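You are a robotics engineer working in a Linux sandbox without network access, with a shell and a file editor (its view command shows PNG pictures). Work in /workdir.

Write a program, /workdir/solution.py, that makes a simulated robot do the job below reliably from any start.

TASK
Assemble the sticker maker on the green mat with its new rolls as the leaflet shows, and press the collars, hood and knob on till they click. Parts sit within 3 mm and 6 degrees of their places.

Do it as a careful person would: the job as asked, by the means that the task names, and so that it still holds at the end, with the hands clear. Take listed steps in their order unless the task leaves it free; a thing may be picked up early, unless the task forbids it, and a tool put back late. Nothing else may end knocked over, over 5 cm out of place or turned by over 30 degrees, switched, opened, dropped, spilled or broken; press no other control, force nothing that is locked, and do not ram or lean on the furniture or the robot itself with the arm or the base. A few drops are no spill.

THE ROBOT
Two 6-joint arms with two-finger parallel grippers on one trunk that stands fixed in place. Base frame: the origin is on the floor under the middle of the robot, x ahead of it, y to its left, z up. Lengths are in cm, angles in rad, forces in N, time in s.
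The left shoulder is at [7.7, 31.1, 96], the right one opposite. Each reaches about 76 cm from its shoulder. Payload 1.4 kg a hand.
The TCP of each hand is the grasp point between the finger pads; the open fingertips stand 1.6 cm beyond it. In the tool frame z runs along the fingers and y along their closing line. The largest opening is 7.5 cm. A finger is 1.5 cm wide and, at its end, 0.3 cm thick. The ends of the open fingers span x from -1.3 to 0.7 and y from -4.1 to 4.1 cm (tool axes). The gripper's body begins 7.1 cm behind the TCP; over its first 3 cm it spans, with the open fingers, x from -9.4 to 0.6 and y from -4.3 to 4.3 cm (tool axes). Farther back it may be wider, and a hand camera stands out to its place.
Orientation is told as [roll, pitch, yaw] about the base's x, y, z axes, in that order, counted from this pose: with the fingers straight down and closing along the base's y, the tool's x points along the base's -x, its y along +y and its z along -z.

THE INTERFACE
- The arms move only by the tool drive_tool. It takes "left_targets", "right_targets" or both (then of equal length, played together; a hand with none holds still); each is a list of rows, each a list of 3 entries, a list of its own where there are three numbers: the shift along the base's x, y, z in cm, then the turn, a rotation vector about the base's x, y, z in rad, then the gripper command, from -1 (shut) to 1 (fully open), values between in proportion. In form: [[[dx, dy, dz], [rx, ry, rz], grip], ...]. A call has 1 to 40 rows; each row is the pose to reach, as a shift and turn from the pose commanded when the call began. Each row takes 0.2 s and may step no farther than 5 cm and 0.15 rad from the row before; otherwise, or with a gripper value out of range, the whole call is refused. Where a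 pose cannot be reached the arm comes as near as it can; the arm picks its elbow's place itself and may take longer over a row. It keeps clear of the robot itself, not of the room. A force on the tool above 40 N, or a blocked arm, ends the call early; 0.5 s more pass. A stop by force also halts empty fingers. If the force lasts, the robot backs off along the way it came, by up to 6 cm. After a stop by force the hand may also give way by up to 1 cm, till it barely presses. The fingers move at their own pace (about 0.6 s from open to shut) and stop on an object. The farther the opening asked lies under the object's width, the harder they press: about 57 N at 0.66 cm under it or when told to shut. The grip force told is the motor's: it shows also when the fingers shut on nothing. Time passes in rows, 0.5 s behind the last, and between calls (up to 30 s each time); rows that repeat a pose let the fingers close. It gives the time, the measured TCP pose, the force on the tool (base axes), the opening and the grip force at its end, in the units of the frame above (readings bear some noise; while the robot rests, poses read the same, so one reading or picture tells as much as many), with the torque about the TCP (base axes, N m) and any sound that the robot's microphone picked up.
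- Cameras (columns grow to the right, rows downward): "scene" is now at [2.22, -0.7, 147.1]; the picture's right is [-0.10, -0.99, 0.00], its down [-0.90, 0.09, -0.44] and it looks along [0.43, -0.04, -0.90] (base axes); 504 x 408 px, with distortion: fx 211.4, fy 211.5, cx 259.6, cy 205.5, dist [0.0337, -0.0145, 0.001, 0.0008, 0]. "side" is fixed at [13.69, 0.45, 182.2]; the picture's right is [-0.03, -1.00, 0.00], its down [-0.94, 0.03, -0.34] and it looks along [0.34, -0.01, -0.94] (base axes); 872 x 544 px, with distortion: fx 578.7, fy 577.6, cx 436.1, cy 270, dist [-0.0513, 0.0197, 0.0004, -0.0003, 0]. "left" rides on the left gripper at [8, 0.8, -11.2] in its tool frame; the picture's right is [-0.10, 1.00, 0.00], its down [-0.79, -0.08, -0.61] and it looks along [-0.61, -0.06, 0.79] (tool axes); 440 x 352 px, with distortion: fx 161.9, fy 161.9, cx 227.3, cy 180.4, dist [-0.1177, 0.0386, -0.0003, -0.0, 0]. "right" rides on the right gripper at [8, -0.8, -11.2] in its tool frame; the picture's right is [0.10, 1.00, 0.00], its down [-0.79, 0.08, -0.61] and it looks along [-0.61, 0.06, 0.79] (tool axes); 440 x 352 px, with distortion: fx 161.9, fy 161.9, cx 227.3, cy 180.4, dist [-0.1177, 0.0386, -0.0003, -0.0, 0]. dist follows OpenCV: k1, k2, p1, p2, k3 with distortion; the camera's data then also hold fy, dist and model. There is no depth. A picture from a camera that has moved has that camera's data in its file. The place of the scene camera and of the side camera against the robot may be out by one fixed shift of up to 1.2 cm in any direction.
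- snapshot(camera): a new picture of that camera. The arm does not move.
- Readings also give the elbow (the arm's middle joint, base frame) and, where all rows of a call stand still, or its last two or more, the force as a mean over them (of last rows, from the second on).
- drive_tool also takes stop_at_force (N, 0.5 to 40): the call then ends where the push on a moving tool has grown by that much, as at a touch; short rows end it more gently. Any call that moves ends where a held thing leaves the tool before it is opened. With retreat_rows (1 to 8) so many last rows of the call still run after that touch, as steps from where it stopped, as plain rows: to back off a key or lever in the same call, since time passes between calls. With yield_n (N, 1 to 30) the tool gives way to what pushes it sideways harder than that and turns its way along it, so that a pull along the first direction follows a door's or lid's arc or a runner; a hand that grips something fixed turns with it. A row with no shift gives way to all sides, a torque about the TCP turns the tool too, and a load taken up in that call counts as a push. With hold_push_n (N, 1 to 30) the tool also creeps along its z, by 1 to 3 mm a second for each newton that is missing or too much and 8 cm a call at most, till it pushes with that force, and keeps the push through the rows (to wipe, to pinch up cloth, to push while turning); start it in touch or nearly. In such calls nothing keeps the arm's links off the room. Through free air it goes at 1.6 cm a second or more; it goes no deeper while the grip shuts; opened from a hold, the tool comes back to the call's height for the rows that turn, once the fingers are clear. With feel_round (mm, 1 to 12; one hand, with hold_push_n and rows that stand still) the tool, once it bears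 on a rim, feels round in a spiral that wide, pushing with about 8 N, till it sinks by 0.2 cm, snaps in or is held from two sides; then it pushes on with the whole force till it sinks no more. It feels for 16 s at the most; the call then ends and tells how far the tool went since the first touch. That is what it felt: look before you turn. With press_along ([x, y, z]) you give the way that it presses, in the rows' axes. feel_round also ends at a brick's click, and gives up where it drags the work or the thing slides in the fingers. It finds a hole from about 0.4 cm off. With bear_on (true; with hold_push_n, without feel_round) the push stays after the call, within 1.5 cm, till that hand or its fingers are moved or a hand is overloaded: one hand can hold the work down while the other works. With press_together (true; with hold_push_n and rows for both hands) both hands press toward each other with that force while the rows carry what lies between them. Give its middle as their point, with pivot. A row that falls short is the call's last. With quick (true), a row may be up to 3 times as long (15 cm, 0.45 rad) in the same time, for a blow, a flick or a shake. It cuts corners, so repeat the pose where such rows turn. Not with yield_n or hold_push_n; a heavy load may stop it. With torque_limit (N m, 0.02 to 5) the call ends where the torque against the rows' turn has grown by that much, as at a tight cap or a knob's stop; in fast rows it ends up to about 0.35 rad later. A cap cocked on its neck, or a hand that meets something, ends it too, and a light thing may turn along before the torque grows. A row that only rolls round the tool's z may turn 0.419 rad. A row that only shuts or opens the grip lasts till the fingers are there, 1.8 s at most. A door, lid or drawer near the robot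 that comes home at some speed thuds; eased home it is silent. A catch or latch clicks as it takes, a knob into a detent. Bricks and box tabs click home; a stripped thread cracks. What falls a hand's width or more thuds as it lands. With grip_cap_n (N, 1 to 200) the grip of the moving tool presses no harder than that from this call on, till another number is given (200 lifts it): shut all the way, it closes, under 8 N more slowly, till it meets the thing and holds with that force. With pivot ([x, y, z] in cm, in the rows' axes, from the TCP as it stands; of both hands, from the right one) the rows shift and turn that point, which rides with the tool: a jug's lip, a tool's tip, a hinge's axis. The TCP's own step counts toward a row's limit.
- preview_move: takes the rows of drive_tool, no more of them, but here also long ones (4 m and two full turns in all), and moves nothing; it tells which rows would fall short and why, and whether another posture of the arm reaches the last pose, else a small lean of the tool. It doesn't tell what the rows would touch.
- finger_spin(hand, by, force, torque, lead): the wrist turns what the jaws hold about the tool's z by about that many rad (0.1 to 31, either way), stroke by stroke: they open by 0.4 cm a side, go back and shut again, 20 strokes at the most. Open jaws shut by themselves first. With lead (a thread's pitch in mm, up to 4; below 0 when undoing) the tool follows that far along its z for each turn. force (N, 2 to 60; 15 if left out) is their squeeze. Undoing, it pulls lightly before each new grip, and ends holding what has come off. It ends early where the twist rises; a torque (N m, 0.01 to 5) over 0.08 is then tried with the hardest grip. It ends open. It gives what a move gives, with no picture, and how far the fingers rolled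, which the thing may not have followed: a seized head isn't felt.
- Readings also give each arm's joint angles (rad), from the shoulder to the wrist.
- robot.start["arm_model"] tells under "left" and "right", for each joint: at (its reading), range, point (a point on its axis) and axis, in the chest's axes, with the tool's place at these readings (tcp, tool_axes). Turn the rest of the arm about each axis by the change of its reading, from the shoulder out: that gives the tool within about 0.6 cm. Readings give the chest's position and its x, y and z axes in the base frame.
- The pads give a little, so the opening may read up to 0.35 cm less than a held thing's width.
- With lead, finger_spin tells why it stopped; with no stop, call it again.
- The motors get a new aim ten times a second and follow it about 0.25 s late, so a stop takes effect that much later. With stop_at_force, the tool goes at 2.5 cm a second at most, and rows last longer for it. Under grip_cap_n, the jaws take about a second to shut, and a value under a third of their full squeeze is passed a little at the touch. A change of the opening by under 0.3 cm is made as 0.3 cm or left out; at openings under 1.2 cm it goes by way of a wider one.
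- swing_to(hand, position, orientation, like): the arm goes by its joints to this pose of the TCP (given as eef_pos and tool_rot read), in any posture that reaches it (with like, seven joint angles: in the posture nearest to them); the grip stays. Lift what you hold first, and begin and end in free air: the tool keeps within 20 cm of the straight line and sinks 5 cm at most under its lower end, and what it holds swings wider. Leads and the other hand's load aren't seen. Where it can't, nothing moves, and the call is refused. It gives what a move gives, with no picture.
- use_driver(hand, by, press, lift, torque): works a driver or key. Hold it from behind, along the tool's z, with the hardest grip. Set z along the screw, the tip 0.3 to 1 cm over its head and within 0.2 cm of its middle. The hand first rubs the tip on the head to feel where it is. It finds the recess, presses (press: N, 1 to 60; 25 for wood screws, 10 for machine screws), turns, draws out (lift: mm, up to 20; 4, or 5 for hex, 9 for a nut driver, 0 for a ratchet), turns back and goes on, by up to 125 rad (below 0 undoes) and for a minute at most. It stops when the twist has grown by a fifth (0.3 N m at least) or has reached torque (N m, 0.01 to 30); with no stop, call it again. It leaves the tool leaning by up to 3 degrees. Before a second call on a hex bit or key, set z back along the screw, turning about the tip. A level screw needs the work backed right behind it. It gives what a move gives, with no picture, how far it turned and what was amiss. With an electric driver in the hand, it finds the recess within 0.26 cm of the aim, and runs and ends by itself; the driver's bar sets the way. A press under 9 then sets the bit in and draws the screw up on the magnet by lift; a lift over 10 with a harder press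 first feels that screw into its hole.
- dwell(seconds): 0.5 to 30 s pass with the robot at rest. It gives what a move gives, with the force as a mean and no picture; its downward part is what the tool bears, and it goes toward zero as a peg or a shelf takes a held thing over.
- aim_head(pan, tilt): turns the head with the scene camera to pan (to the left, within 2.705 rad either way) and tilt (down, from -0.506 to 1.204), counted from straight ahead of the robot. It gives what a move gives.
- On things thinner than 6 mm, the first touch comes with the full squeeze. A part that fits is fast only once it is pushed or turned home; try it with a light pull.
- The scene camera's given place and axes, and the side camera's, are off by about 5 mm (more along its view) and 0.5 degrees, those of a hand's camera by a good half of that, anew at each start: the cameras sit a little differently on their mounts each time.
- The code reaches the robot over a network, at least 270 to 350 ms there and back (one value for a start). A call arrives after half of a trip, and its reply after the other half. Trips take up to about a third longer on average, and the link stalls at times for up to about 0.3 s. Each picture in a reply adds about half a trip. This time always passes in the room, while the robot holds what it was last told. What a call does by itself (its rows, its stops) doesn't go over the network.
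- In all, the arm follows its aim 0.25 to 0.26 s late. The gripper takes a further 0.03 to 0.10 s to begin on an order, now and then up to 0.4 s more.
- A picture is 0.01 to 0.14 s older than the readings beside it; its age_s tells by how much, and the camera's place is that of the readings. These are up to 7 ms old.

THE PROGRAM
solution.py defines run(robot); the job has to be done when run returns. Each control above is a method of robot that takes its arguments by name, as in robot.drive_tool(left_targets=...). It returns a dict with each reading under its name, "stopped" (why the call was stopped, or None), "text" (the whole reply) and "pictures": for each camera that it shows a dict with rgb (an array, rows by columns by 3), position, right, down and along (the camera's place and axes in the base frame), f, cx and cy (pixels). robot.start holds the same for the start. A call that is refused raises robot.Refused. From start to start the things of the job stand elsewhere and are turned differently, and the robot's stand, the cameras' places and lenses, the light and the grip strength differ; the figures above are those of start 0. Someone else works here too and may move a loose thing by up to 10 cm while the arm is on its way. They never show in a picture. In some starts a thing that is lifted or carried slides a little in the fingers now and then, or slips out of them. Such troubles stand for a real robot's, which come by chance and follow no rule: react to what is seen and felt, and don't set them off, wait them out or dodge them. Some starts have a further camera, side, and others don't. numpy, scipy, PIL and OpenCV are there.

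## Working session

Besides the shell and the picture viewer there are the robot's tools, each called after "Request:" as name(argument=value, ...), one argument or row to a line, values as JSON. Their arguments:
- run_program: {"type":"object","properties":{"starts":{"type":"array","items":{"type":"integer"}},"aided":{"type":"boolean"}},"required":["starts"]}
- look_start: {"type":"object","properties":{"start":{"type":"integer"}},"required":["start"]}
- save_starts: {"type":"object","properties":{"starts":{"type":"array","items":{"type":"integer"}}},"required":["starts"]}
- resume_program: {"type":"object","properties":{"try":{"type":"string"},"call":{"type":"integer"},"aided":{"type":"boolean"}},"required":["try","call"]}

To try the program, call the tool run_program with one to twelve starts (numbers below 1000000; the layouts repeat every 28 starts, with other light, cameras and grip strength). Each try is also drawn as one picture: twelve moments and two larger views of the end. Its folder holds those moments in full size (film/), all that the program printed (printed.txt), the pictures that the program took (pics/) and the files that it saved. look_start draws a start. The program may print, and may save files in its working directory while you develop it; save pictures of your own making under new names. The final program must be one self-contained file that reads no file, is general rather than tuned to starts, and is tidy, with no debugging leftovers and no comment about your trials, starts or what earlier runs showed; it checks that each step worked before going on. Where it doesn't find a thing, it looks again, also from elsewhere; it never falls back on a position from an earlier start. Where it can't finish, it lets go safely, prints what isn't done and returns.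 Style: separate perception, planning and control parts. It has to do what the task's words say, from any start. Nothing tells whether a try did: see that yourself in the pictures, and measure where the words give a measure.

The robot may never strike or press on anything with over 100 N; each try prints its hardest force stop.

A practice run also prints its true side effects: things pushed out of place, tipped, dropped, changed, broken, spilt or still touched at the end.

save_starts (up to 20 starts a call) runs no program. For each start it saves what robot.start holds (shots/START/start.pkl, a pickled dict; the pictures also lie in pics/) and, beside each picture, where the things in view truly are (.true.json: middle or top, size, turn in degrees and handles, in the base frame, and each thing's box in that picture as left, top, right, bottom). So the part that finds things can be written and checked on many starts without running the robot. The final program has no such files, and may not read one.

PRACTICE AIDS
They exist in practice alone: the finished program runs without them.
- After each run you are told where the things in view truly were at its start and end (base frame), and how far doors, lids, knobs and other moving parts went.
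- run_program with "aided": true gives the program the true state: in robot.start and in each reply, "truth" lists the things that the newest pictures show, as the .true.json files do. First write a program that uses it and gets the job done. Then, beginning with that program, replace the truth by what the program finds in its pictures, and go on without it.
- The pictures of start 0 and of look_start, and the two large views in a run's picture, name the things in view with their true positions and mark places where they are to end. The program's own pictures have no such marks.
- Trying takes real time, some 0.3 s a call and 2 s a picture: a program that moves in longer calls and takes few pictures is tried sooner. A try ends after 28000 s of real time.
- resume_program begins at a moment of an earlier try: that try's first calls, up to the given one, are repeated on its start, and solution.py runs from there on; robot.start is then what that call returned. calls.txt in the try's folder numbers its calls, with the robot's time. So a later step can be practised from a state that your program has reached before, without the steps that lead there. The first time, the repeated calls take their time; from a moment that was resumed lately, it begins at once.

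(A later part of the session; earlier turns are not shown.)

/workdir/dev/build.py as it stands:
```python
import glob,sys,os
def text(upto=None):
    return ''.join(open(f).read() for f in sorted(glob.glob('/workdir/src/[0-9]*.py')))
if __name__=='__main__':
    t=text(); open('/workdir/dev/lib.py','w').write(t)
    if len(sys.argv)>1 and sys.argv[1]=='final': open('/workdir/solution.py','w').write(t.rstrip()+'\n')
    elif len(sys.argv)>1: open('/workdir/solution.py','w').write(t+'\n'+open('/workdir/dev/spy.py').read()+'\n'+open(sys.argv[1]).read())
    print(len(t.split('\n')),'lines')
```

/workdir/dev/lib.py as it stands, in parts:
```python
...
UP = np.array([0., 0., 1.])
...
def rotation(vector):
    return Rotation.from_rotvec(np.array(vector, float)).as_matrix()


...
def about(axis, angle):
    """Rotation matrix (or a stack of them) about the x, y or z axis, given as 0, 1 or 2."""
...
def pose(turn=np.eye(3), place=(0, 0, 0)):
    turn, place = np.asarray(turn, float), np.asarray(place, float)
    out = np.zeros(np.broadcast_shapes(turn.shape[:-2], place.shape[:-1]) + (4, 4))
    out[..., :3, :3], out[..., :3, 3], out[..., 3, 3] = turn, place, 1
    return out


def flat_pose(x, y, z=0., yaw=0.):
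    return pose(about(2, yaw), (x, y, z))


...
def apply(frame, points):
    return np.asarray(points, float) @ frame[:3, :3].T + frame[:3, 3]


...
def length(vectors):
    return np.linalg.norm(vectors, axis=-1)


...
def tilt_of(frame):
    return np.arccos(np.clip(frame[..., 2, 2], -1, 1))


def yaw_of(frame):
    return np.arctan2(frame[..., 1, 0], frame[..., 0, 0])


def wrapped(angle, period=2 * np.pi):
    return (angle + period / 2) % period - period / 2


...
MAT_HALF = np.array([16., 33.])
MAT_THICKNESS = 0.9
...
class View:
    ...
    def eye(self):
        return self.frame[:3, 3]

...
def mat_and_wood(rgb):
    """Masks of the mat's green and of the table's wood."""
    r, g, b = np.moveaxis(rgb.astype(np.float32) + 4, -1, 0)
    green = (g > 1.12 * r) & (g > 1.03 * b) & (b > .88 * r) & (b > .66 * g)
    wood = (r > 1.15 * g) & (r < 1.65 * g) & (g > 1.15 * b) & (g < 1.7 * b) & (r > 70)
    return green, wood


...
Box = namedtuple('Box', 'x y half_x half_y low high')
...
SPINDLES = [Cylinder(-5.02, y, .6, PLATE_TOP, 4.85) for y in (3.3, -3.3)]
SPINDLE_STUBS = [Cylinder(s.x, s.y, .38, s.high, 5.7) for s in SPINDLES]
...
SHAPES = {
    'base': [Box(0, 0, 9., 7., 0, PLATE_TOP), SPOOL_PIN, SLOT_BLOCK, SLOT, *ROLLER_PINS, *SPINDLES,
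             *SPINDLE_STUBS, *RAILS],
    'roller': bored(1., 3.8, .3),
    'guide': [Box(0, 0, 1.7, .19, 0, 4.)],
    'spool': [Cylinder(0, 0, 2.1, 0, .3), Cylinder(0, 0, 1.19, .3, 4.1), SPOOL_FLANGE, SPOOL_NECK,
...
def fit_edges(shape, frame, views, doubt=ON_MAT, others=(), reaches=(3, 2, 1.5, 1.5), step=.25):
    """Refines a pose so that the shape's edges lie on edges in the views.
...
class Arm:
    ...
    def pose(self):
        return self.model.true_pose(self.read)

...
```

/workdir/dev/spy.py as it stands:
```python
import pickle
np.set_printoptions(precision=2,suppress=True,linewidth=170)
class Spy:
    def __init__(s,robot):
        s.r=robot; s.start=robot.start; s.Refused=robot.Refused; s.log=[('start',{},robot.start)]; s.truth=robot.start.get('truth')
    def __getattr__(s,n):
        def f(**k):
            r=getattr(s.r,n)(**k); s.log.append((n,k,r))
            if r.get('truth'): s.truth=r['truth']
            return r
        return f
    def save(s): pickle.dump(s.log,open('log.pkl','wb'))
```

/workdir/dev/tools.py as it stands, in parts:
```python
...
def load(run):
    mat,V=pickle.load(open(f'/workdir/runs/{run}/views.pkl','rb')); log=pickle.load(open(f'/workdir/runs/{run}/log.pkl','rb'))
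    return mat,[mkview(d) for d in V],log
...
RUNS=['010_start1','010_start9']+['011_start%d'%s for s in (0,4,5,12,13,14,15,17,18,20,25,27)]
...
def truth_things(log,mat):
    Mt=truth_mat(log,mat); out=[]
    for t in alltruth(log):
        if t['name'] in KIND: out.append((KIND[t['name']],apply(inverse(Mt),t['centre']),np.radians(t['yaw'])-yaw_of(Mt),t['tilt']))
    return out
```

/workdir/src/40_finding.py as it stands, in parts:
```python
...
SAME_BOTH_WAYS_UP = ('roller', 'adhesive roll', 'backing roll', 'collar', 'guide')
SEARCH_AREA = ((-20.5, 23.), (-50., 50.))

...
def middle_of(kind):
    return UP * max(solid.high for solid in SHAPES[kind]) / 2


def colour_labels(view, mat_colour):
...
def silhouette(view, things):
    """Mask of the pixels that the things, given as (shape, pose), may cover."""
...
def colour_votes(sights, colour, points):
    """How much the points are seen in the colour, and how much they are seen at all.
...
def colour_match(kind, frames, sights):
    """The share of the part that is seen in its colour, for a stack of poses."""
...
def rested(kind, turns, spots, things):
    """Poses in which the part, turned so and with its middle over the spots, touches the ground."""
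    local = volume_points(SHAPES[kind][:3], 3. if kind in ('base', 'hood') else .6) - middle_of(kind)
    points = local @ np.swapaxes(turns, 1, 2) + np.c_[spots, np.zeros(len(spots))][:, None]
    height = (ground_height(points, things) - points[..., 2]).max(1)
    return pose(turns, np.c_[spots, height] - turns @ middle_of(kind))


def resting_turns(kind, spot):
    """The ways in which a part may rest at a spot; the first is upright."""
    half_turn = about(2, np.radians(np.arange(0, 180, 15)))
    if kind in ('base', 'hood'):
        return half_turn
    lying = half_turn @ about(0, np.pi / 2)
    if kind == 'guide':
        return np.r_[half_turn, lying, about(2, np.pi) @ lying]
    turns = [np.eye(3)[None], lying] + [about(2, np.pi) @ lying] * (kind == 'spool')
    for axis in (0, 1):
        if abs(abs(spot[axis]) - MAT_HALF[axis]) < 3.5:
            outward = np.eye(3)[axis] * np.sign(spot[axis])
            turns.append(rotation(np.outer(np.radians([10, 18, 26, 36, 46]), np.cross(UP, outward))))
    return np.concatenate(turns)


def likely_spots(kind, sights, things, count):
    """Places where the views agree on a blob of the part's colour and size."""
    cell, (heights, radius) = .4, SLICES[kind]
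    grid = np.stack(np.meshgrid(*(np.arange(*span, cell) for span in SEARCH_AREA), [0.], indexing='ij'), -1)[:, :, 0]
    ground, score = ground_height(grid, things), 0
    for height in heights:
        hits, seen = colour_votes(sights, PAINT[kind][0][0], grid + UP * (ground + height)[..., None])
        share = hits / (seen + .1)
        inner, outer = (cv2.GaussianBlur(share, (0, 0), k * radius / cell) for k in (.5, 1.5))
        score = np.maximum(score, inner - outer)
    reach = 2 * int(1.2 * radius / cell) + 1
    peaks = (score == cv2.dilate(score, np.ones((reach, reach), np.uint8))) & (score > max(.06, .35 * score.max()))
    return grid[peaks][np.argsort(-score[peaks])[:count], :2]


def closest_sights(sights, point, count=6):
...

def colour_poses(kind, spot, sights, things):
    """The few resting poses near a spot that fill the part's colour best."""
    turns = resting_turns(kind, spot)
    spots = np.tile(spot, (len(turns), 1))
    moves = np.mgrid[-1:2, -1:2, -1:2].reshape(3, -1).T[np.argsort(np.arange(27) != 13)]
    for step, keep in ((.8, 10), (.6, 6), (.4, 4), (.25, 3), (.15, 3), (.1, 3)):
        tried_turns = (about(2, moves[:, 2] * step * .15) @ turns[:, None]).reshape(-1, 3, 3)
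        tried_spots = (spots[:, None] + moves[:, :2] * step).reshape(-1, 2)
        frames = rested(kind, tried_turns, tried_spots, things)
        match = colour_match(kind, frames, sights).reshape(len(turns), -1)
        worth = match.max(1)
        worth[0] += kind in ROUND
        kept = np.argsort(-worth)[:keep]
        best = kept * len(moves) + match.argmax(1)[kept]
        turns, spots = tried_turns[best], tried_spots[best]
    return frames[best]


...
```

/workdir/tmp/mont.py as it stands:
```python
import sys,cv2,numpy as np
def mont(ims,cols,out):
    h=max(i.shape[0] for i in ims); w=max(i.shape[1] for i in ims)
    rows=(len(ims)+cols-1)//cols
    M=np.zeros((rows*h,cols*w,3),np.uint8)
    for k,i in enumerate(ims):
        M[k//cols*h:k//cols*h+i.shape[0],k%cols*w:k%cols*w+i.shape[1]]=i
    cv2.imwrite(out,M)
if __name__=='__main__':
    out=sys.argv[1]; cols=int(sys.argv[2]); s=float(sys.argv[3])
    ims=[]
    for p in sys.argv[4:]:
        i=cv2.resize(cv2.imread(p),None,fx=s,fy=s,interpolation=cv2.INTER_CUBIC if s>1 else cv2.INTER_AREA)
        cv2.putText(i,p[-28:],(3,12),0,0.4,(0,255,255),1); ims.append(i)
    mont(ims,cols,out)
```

View /workdir/tmp/a.png

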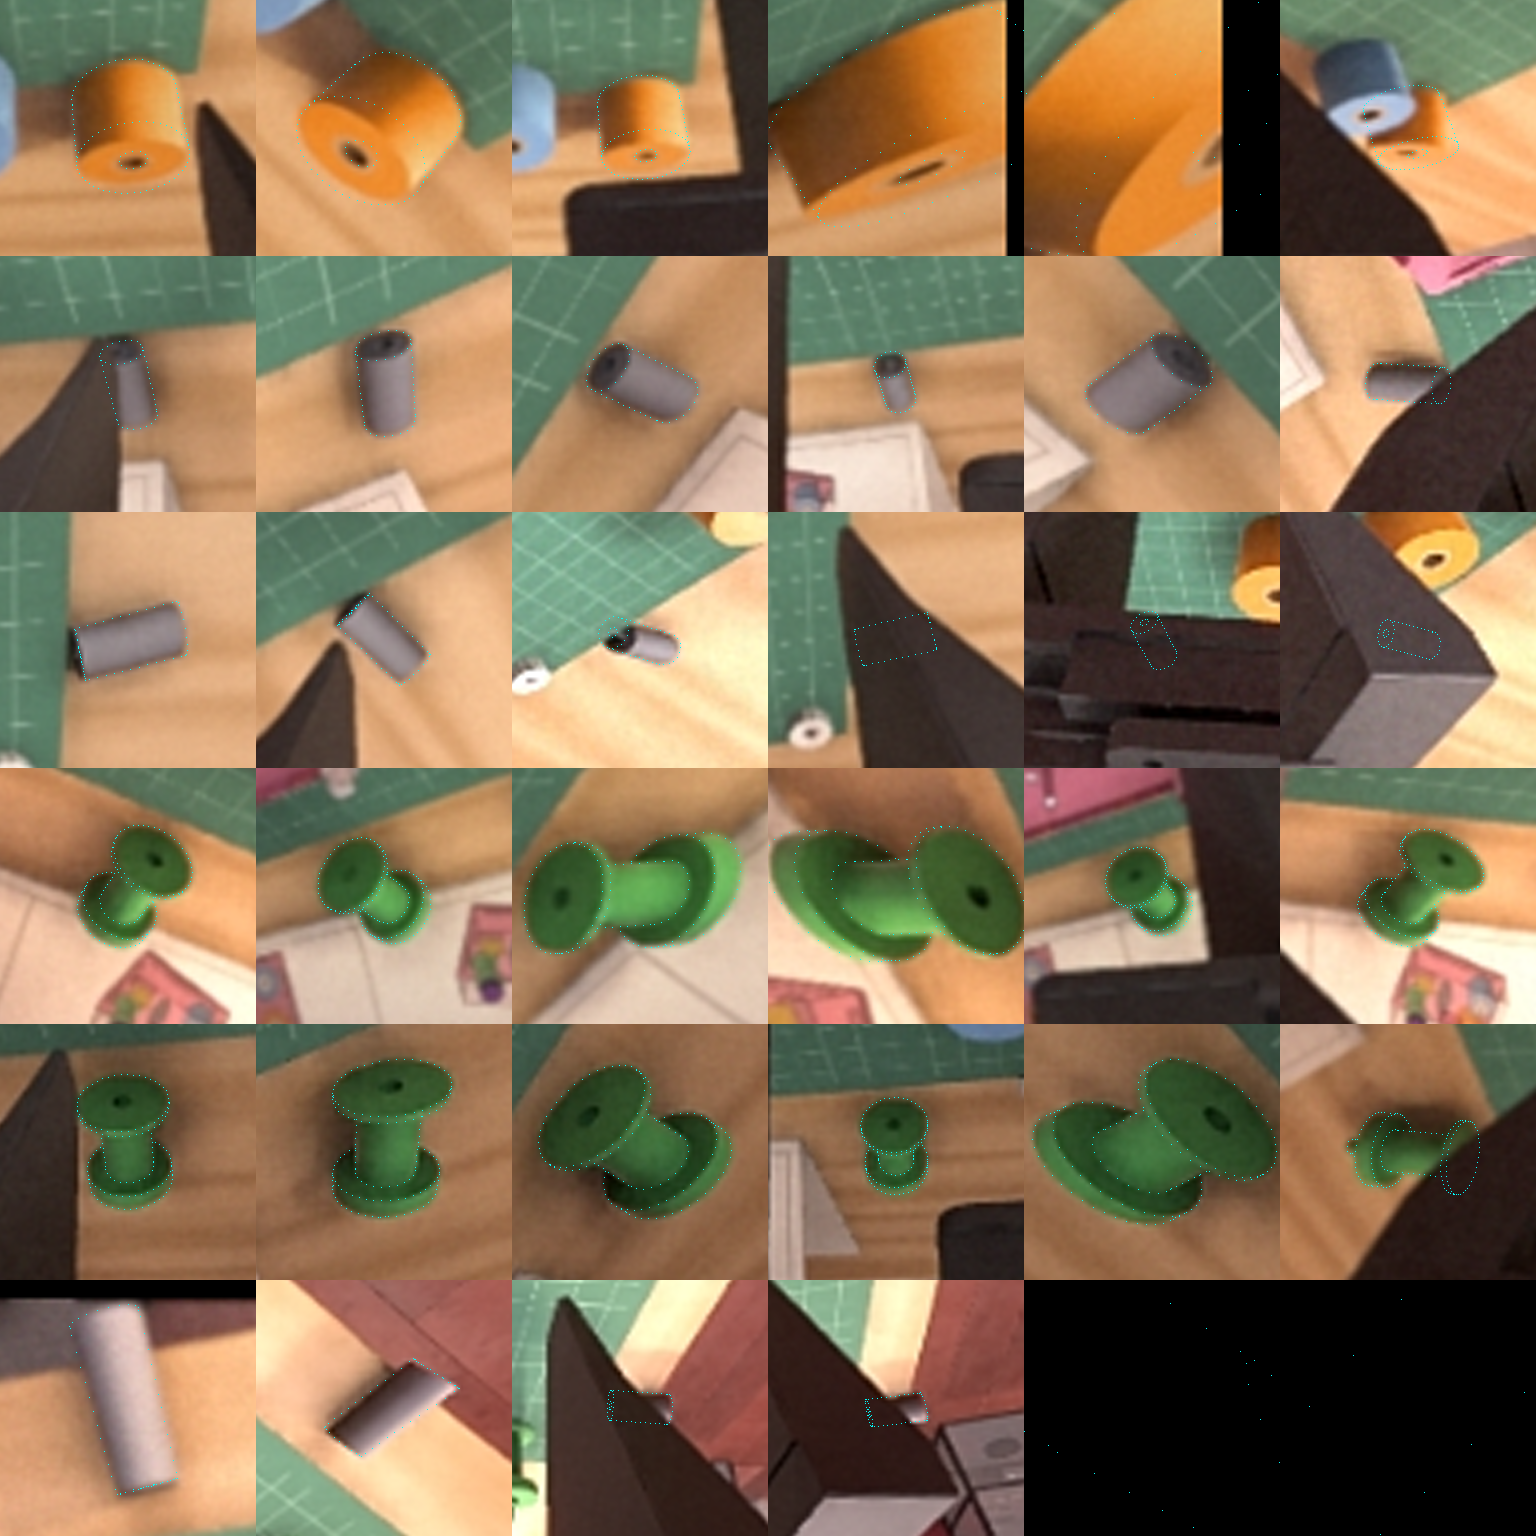

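```bash
cd /workdir; python - <<'E'
p='/workdir/src/40_finding.py'; s=open(p).read()
i=s.index('def resting_turns'); j=s.index('def likely_spots')
s=s[:i]+'''def resting_turns(kind, spot):
    """The ways in which a part may rest at a spot: upright, lying, or leaning on the mat's edge."""
    half_turn = about(2, np.radians(np.arange(0, 180, 15)))
    if kind in LARGE:
        return [half_turn]
    lying = half_turn @ about(0, np.pi / 2)
    if kind not in SAME_BOTH_WAYS_UP or kind == 'guide':
        lying = np.r_[lying, about(2, np.pi) @ lying]
    if kind == 'guide':
        return [half_turn, lying]
    families = [np.eye(3)[None], lying]
    for axis in (0, 1):
        if abs(abs(spot[axis]) - MAT_HALF[axis]) < 3.5:
            hinge = np.cross(UP, np.eye(3)[axis] * np.sign(spot[axis]))
            families += [rotation(np.outer(np.radians(leans), hinge)) for leans in ((12, 18, 24), (31, 38, 46))]
    return families


'''+s[j:]
i=s.index('def colour_poses')
s=s[:i]+'''def colour_pose(kind, turns, spot, sights, things):
    """The pose near a spot, turned in about one of these ways, that fills the part's colour best."""
    spots = np.tile(spot, (len(turns), 1))
    moves = np.mgrid[-1:2, -1:2, -1:2].reshape(3, -1).T[np.argsort(np.arange(27) != 13)]
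    for step, keep in ((.8, 4), (.7, 3), (.5, 2), (.3, 2), (.2, 1), (.1, 1)):
        tried_turns = (about(2, moves[:, 2] * step * .15) @ turns[:, None]).reshape(-1, 3, 3)
        tried_spots = (spots[:, None] + moves[:, :2] * step).reshape(-1, 2)
        frames = rested(kind, tried_turns, tried_spots, things)
        match = colour_match(kind, frames, sights).reshape(len(turns), -1)
        kept = np.argsort(-match.max(1))[:keep]
        best = kept * len(moves) + match.argmax(1)[kept]
        turns, spots = tried_turns[best], tried_spots[best]
    return frames[best[0]], match.max()


def is_upright(frame):
    return tilt_of(frame) < .05


def refined(kind, frame, views, things, reaches=(3, 2, 1.5, 1.5), free=False):
    """Fits a resting part to the edges. Unless it leans or is set free, it stays flat on its ground."""
    opaque = [thing for thing in things if thing[0] is not SHAPES['hood']]
    flat = abs(np.sin(2 * tilt_of(frame))) < .06 and not free
    doubt = np.array([1, 1, .002, .0005, .0005, .3] if flat else [.5, .5, .2, .15, .15, .3])
    return fit_edges(SHAPES[kind], frame, views, doubt, opaque, reaches, .5 if kind in LARGE else .25)


def sights_for(kind, views, things):
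    """The views, each with the pixels that other things cover. The base's plate hides nothing."""
    if kind != 'hood':
        things = [(SPINDLES + SPINDLE_STUBS if shape is SHAPES['base'] else shape, frame) for shape, frame in things]
    return [(view, silhouette(view, things)) for view in views]


def find_part(kind, views, things):
    """The likeliest pose of a part of this kind beside the known things, and a score up to 1."""
    sights, wide = sights_for(kind, views, things), (5, 4, 3, 2, 1.5, 1.5)
    best_score, best_frame = 0., None
    for spot in likely_spots(kind, sights, things, 4):
        near = closest_sights(sights, np.r_[spot, 1.])
        close_views = [view for view, _ in near]

        def score_of(fit):
            return fit.support * (1 + 2 * colour_match(kind, fit.frame[None], near)[0]) / 3 * min(fit.count / 15, 1)

        guesses = [colour_pose(kind, turns, spot, near, things) for turns in resting_turns(kind, spot)]
        frames = [frame for frame, match in guesses if match > .3]
        if kind in LARGE:
            frames += [frame @ flat_pose(0, 0, yaw=np.pi) for frame in frames]
        fits = [refined(kind, frame, close_views, things, wide) for frame in frames]
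        if not fits:
            continue
        fit = max(fits, key=lambda fit: score_of(fit) + .04 * is_upright(fit.frame))
        freed = refined(kind, fit.frame, close_views, things, wide, free=True)
        if score_of(freed) > score_of(fit) + .1:
            fit = freed
        if score_of(fit) > best_score:
            best_score, best_frame = score_of(fit), fit.frame
    return best_frame, best_score


def find_leaflet(views):
    """The leaflet as a slab that leans back from its white foot behind the mat, or None."""
    xs, ys = np.arange(MAT_HALF[0] + 2, 34, .5), np.arange(-60, 60, .5)
    grid = np.stack(np.meshgrid(xs, ys, [-MAT_THICKNESS], indexing='ij'), -1)[:, :, 0]
    hits, seen = colour_votes([(view, view.blocked) for view in views], 'white', grid)
    paper = cv2.morphologyEx((hits > .4 * seen + .02).astype(np.uint8), cv2.MORPH_OPEN, np.ones((3, 9), np.uint8))
    if paper.sum() < 100:
        return None
    front = np.argmax(paper.any(1))
    span = ys[paper[front:front + 8].any(0)]
    sheet = Box(1., 0, 1., max(np.ptp(span) / 2, 21.), -1., 30.)
    return [sheet], pose(about(1, .38), (xs[front] - .5, (span[0] + span[-1]) / 2, -MAT_THICKNESS))
'''
s=s.replace("SEARCH_AREA =","LARGE = ('base', 'hood')\nSEARCH_AREA =").replace("3. if kind in ('base', 'hood') else .6","3. if kind in LARGE else .6")
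open(p,'w').write(s)
E
cd dev; python build.py; cat > t15.py <<'E'
from tools import *
def prep(V):
    for v in V:
        green=mat_and_wood(cv2.medianBlur(v.rgb,3))[0]&~v.blocked
        v.labels=colour_labels(v,np.median(v.rgb[green],0))
    return [v for v in V if v.on_grid]
def one(run):
    mat,V,log=load(run); V=prep(V); T=truth_things(log,mat); things=[]; out=run; t0=time.time(); res=[]; sc=[]
    for k in ['base','hood','adhesive roll','backing roll','spool','knob','guide','collar','collar','roller','roller']:
        M,r=find_part(k,V,things); sc.append(r)
        if M is None: out+='\n   %s none'%k; continue
        things.append((SHAPES[k],M)); c=apply(M,middle_of(k)); res.append((k,M))
        t=min([t for t in T if t[0]==k],key=lambda t:length(t[1]-c)); dy=np.degrees(wrapped(yaw_of(M)-t[2],np.pi if k=='guide' else 2*np.pi)) if k in('base','hood','guide') else 0
        bad=length(c-t[1])>.3 or abs(dy)>2.5 or abs(np.degrees(tilt_of(M))-t[3])>3
        if bad: out+='\n   %-14s sc %.2f err %s dyaw %.1f tilt %.0f/%d at %s'%(k,r,c-t[1],dy,np.degrees(tilt_of(M)),t[3],c)
    L=find_leaflet(V); t1=time.time()-t0
    pickle.dump((res,L),open(f'/workdir/runs/{run}/found.pkl','wb'))
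    fs=[find_part(k,V,things)[1] for k in ['hood','adhesive roll','backing roll','spool','knob','guide','collar','roller']]
    return out+'\n   %.0f s %s false %s leaflet %s'%(t1,np.array(sc),np.array(fs),L and (L[1][:2,3],L[0][0].half_y))
if __name__=='__main__':
    from multiprocessing import Pool
    cv2.setNumThreads(1)
    for o in Pool(2).imap(one,[r for r in RUNS if len(sys.argv)<2 or r.split('start')[1] in sys.argv[1:]]): print(o,flush=True)
E
OMP_NUM_THREADS=1 python t15.py
```

```text
1028 lines
010_start1
   14 s [0.66 0.54 0.74 0.77 0.68 0.79 0.65 0.65 0.63 0.8  0.78] false [0.1  0.   0.   0.   0.   0.   0.46 0.26] leaflet (array([23. , -5.5]), 21.0)
010_start9
   14 s [0.67 0.43 0.76 0.71 0.7  0.79 0.65 0.68 0.68 0.84 0.81] false [0.15 0.   0.   0.   0.   0.   0.33 0.14] leaflet (array([ 24.5 , -11.25]), np.float64(22.25))
011_start0
   13 s [0.58 0.5  0.76 0.77 0.6  0.75 0.61 0.71 0.68 0.83 0.74] false [0.08 0.   0.   0.   0.   0.   0.04 0.2 ] leaflet (array([26.  ,  2.75]), 21.0)
011_start4
   15 s [0.64 0.41 0.68 0.78 0.66 0.67 0.63 0.73 0.71 0.77 0.71] false [0.08 0.   0.   0.   0.   0.   0.2  0.13] leaflet (array([23.5, -5.5]), np.float64(21.5))
011_start5
   14 s [0.61 0.58 0.75 0.74 0.62 0.75 0.66 0.71 0.69 0.73 0.7 ] false [0.12 0.   0.   0.   0.   0.   0.35 0.26] leaflet (array([24.5 , -1.75]), np.float64(21.25))
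011_start12
   14 s [0.71 0.52 0.69 0.77 0.7  0.77 0.65 0.71 0.69 0.84 0.81] false [0.09 0.   0.   0.   0.   0.   0.27 0.28] leaflet (array([20.5,  2. ]), 21.0)
011_start13
   13 s [0.64 0.45 0.77 0.76 0.64 0.77 0.66 0.7  0.68 0.81 0.8 ] false [0.1  0.   0.   0.   0.   0.   0.34 0.27] leaflet (array([21.5 ,  9.25]), 21.0)
011_start14
   13 s [0.62 0.45 0.69 0.65 0.6  0.67 0.61 0.65 0.59 0.76 0.72] false [0.08 0.   0.   0.   0.   0.   0.2  0.23] leaflet (array([ 24.  , -16.75]), 21.0)
011_start15
   14 s [0.65 0.39 0.73 0.77 0.61 0.66 0.61 0.68 0.67 0.77 0.58] false [0.1  0.   0.   0.   0.   0.   0.25 0.18] leaflet (array([24.  ,  6.75]), np.float64(22.25))
011_start17
   15 s [0.69 0.36 0.75 0.77 0.7  0.72 0.63 0.73 0.59 0.79 0.52] false [0.09 0.   0.   0.   0.   0.   0.58 0.1 ] leaflet (array([22.  , -8.25]), np.float64(21.25))
011_start18
   13 s [0.62 0.48 0.75 0.73 0.62 0.81 0.58 0.72 0.59 0.81 0.74] false [0.1  0.   0.   0.   0.   0.   0.44 0.22] leaflet (array([23.  , 10.75]), 21.0)
011_start20
   13 s [0.57 0.48 0.74 0.78 0.62 0.75 0.65 0.75 0.68 0.8  0.76] false [0.09 0.   0.   0.   0.   0.   0.49 0.32] leaflet (array([21.5 , 11.25]), np.float64(22.75))
011_start25
   16 s [0.49 0.37 0.64 0.68 0.58 0.73 0.55 0.65 0.59 0.7  0.56] false [0.1  0.   0.   0.   0.   0.   0.09 0.21] leaflet (array([26.5, 16. ]), 21.0)
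011_start27
   13 s [0.53 0.45 0.78 0.77 0.71 0.69 0.65 0.64 0.6  0.85 0.81] false [0.11 0.   0.   0.   0.   0.   0.41 0.21] leaflet (array([25.5 ,  6.75]), np.float64(21.75))
```

```bash
cd /workdir/dev; cat > t16.py <<'E'
from t15 import *
for run in ('010_start1','011_start17','011_start18','011_start20','011_start27','011_start13','011_start12'):
    mat,V,log=load(run); V=prep(V); F,L=pickle.load(open(f'/workdir/runs/{run}/found.pkl','rb'))
    things=[(SHAPES[k],m) for k,m in F]
    for k in ('collar','roller'):
        M,s=find_part(k,V,things); M2,s2=find_part(k,V,things+[L]); print(run,k,apply(M,middle_of(k)),round(s,2),'|',M2 is not None and apply(M2,middle_of(k)),round(s2,2))
E
python t16.py
```

```text
010_start1 collar [23.03 13.44 -0.01] 0.46 | [-2.31  5.96  1.48] 0.11
010_start1 roller [-20.72 -24.57   0.1 ] 0.26 | [-20.72 -24.57   0.1 ] 0.26
011_start17 collar [-22.39 -36.53   0.09] 0.58 | [-22.39 -36.53   0.09] 0.58
011_start17 roller [-20.32 -17.48   1.  ] 0.1 | [-20.32 -17.48   1.  ] 0.1
011_start18 collar [22.81 20.58  0.39] 0.44 | [-23.49 -37.03   0.28] 0.23
011_start18 roller [-20.56 -23.93   0.92] 0.22 | [-20.56 -23.93   0.92] 0.22
011_start20 collar [21.48 28.36 -0.18] 0.49 | [-23.48 -36.92   0.05] 0.68
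011_start20 roller [-20.71  24.72   0.1 ] 0.32 | [-20.71  24.72   0.1 ] 0.32
011_start27 collar [-20.92 -38.08  -0.16] 0.41 | [-20.92 -38.08  -0.16] 0.41
011_start27 roller [-21.64 -37.48   0.1 ] 0.21 | [-21.64 -37.48   0.1 ] 0.21
011_start13 collar [21.5  21.07  0.28] 0.34 | [-22.77 -37.13   0.28] 0.25
011_start13 roller [-20.73  24.53   0.1 ] 0.27 | [-20.73  24.53   0.1 ] 0.27
011_start12 collar [21.74 -4.38 -0.42] 0.27 | [-23.16 -37.27   0.28] 0.22
011_start12 roller [-20.7   25.31   0.1 ] 0.28 | [-20.7   25.31   0.1 ] 0.28
```

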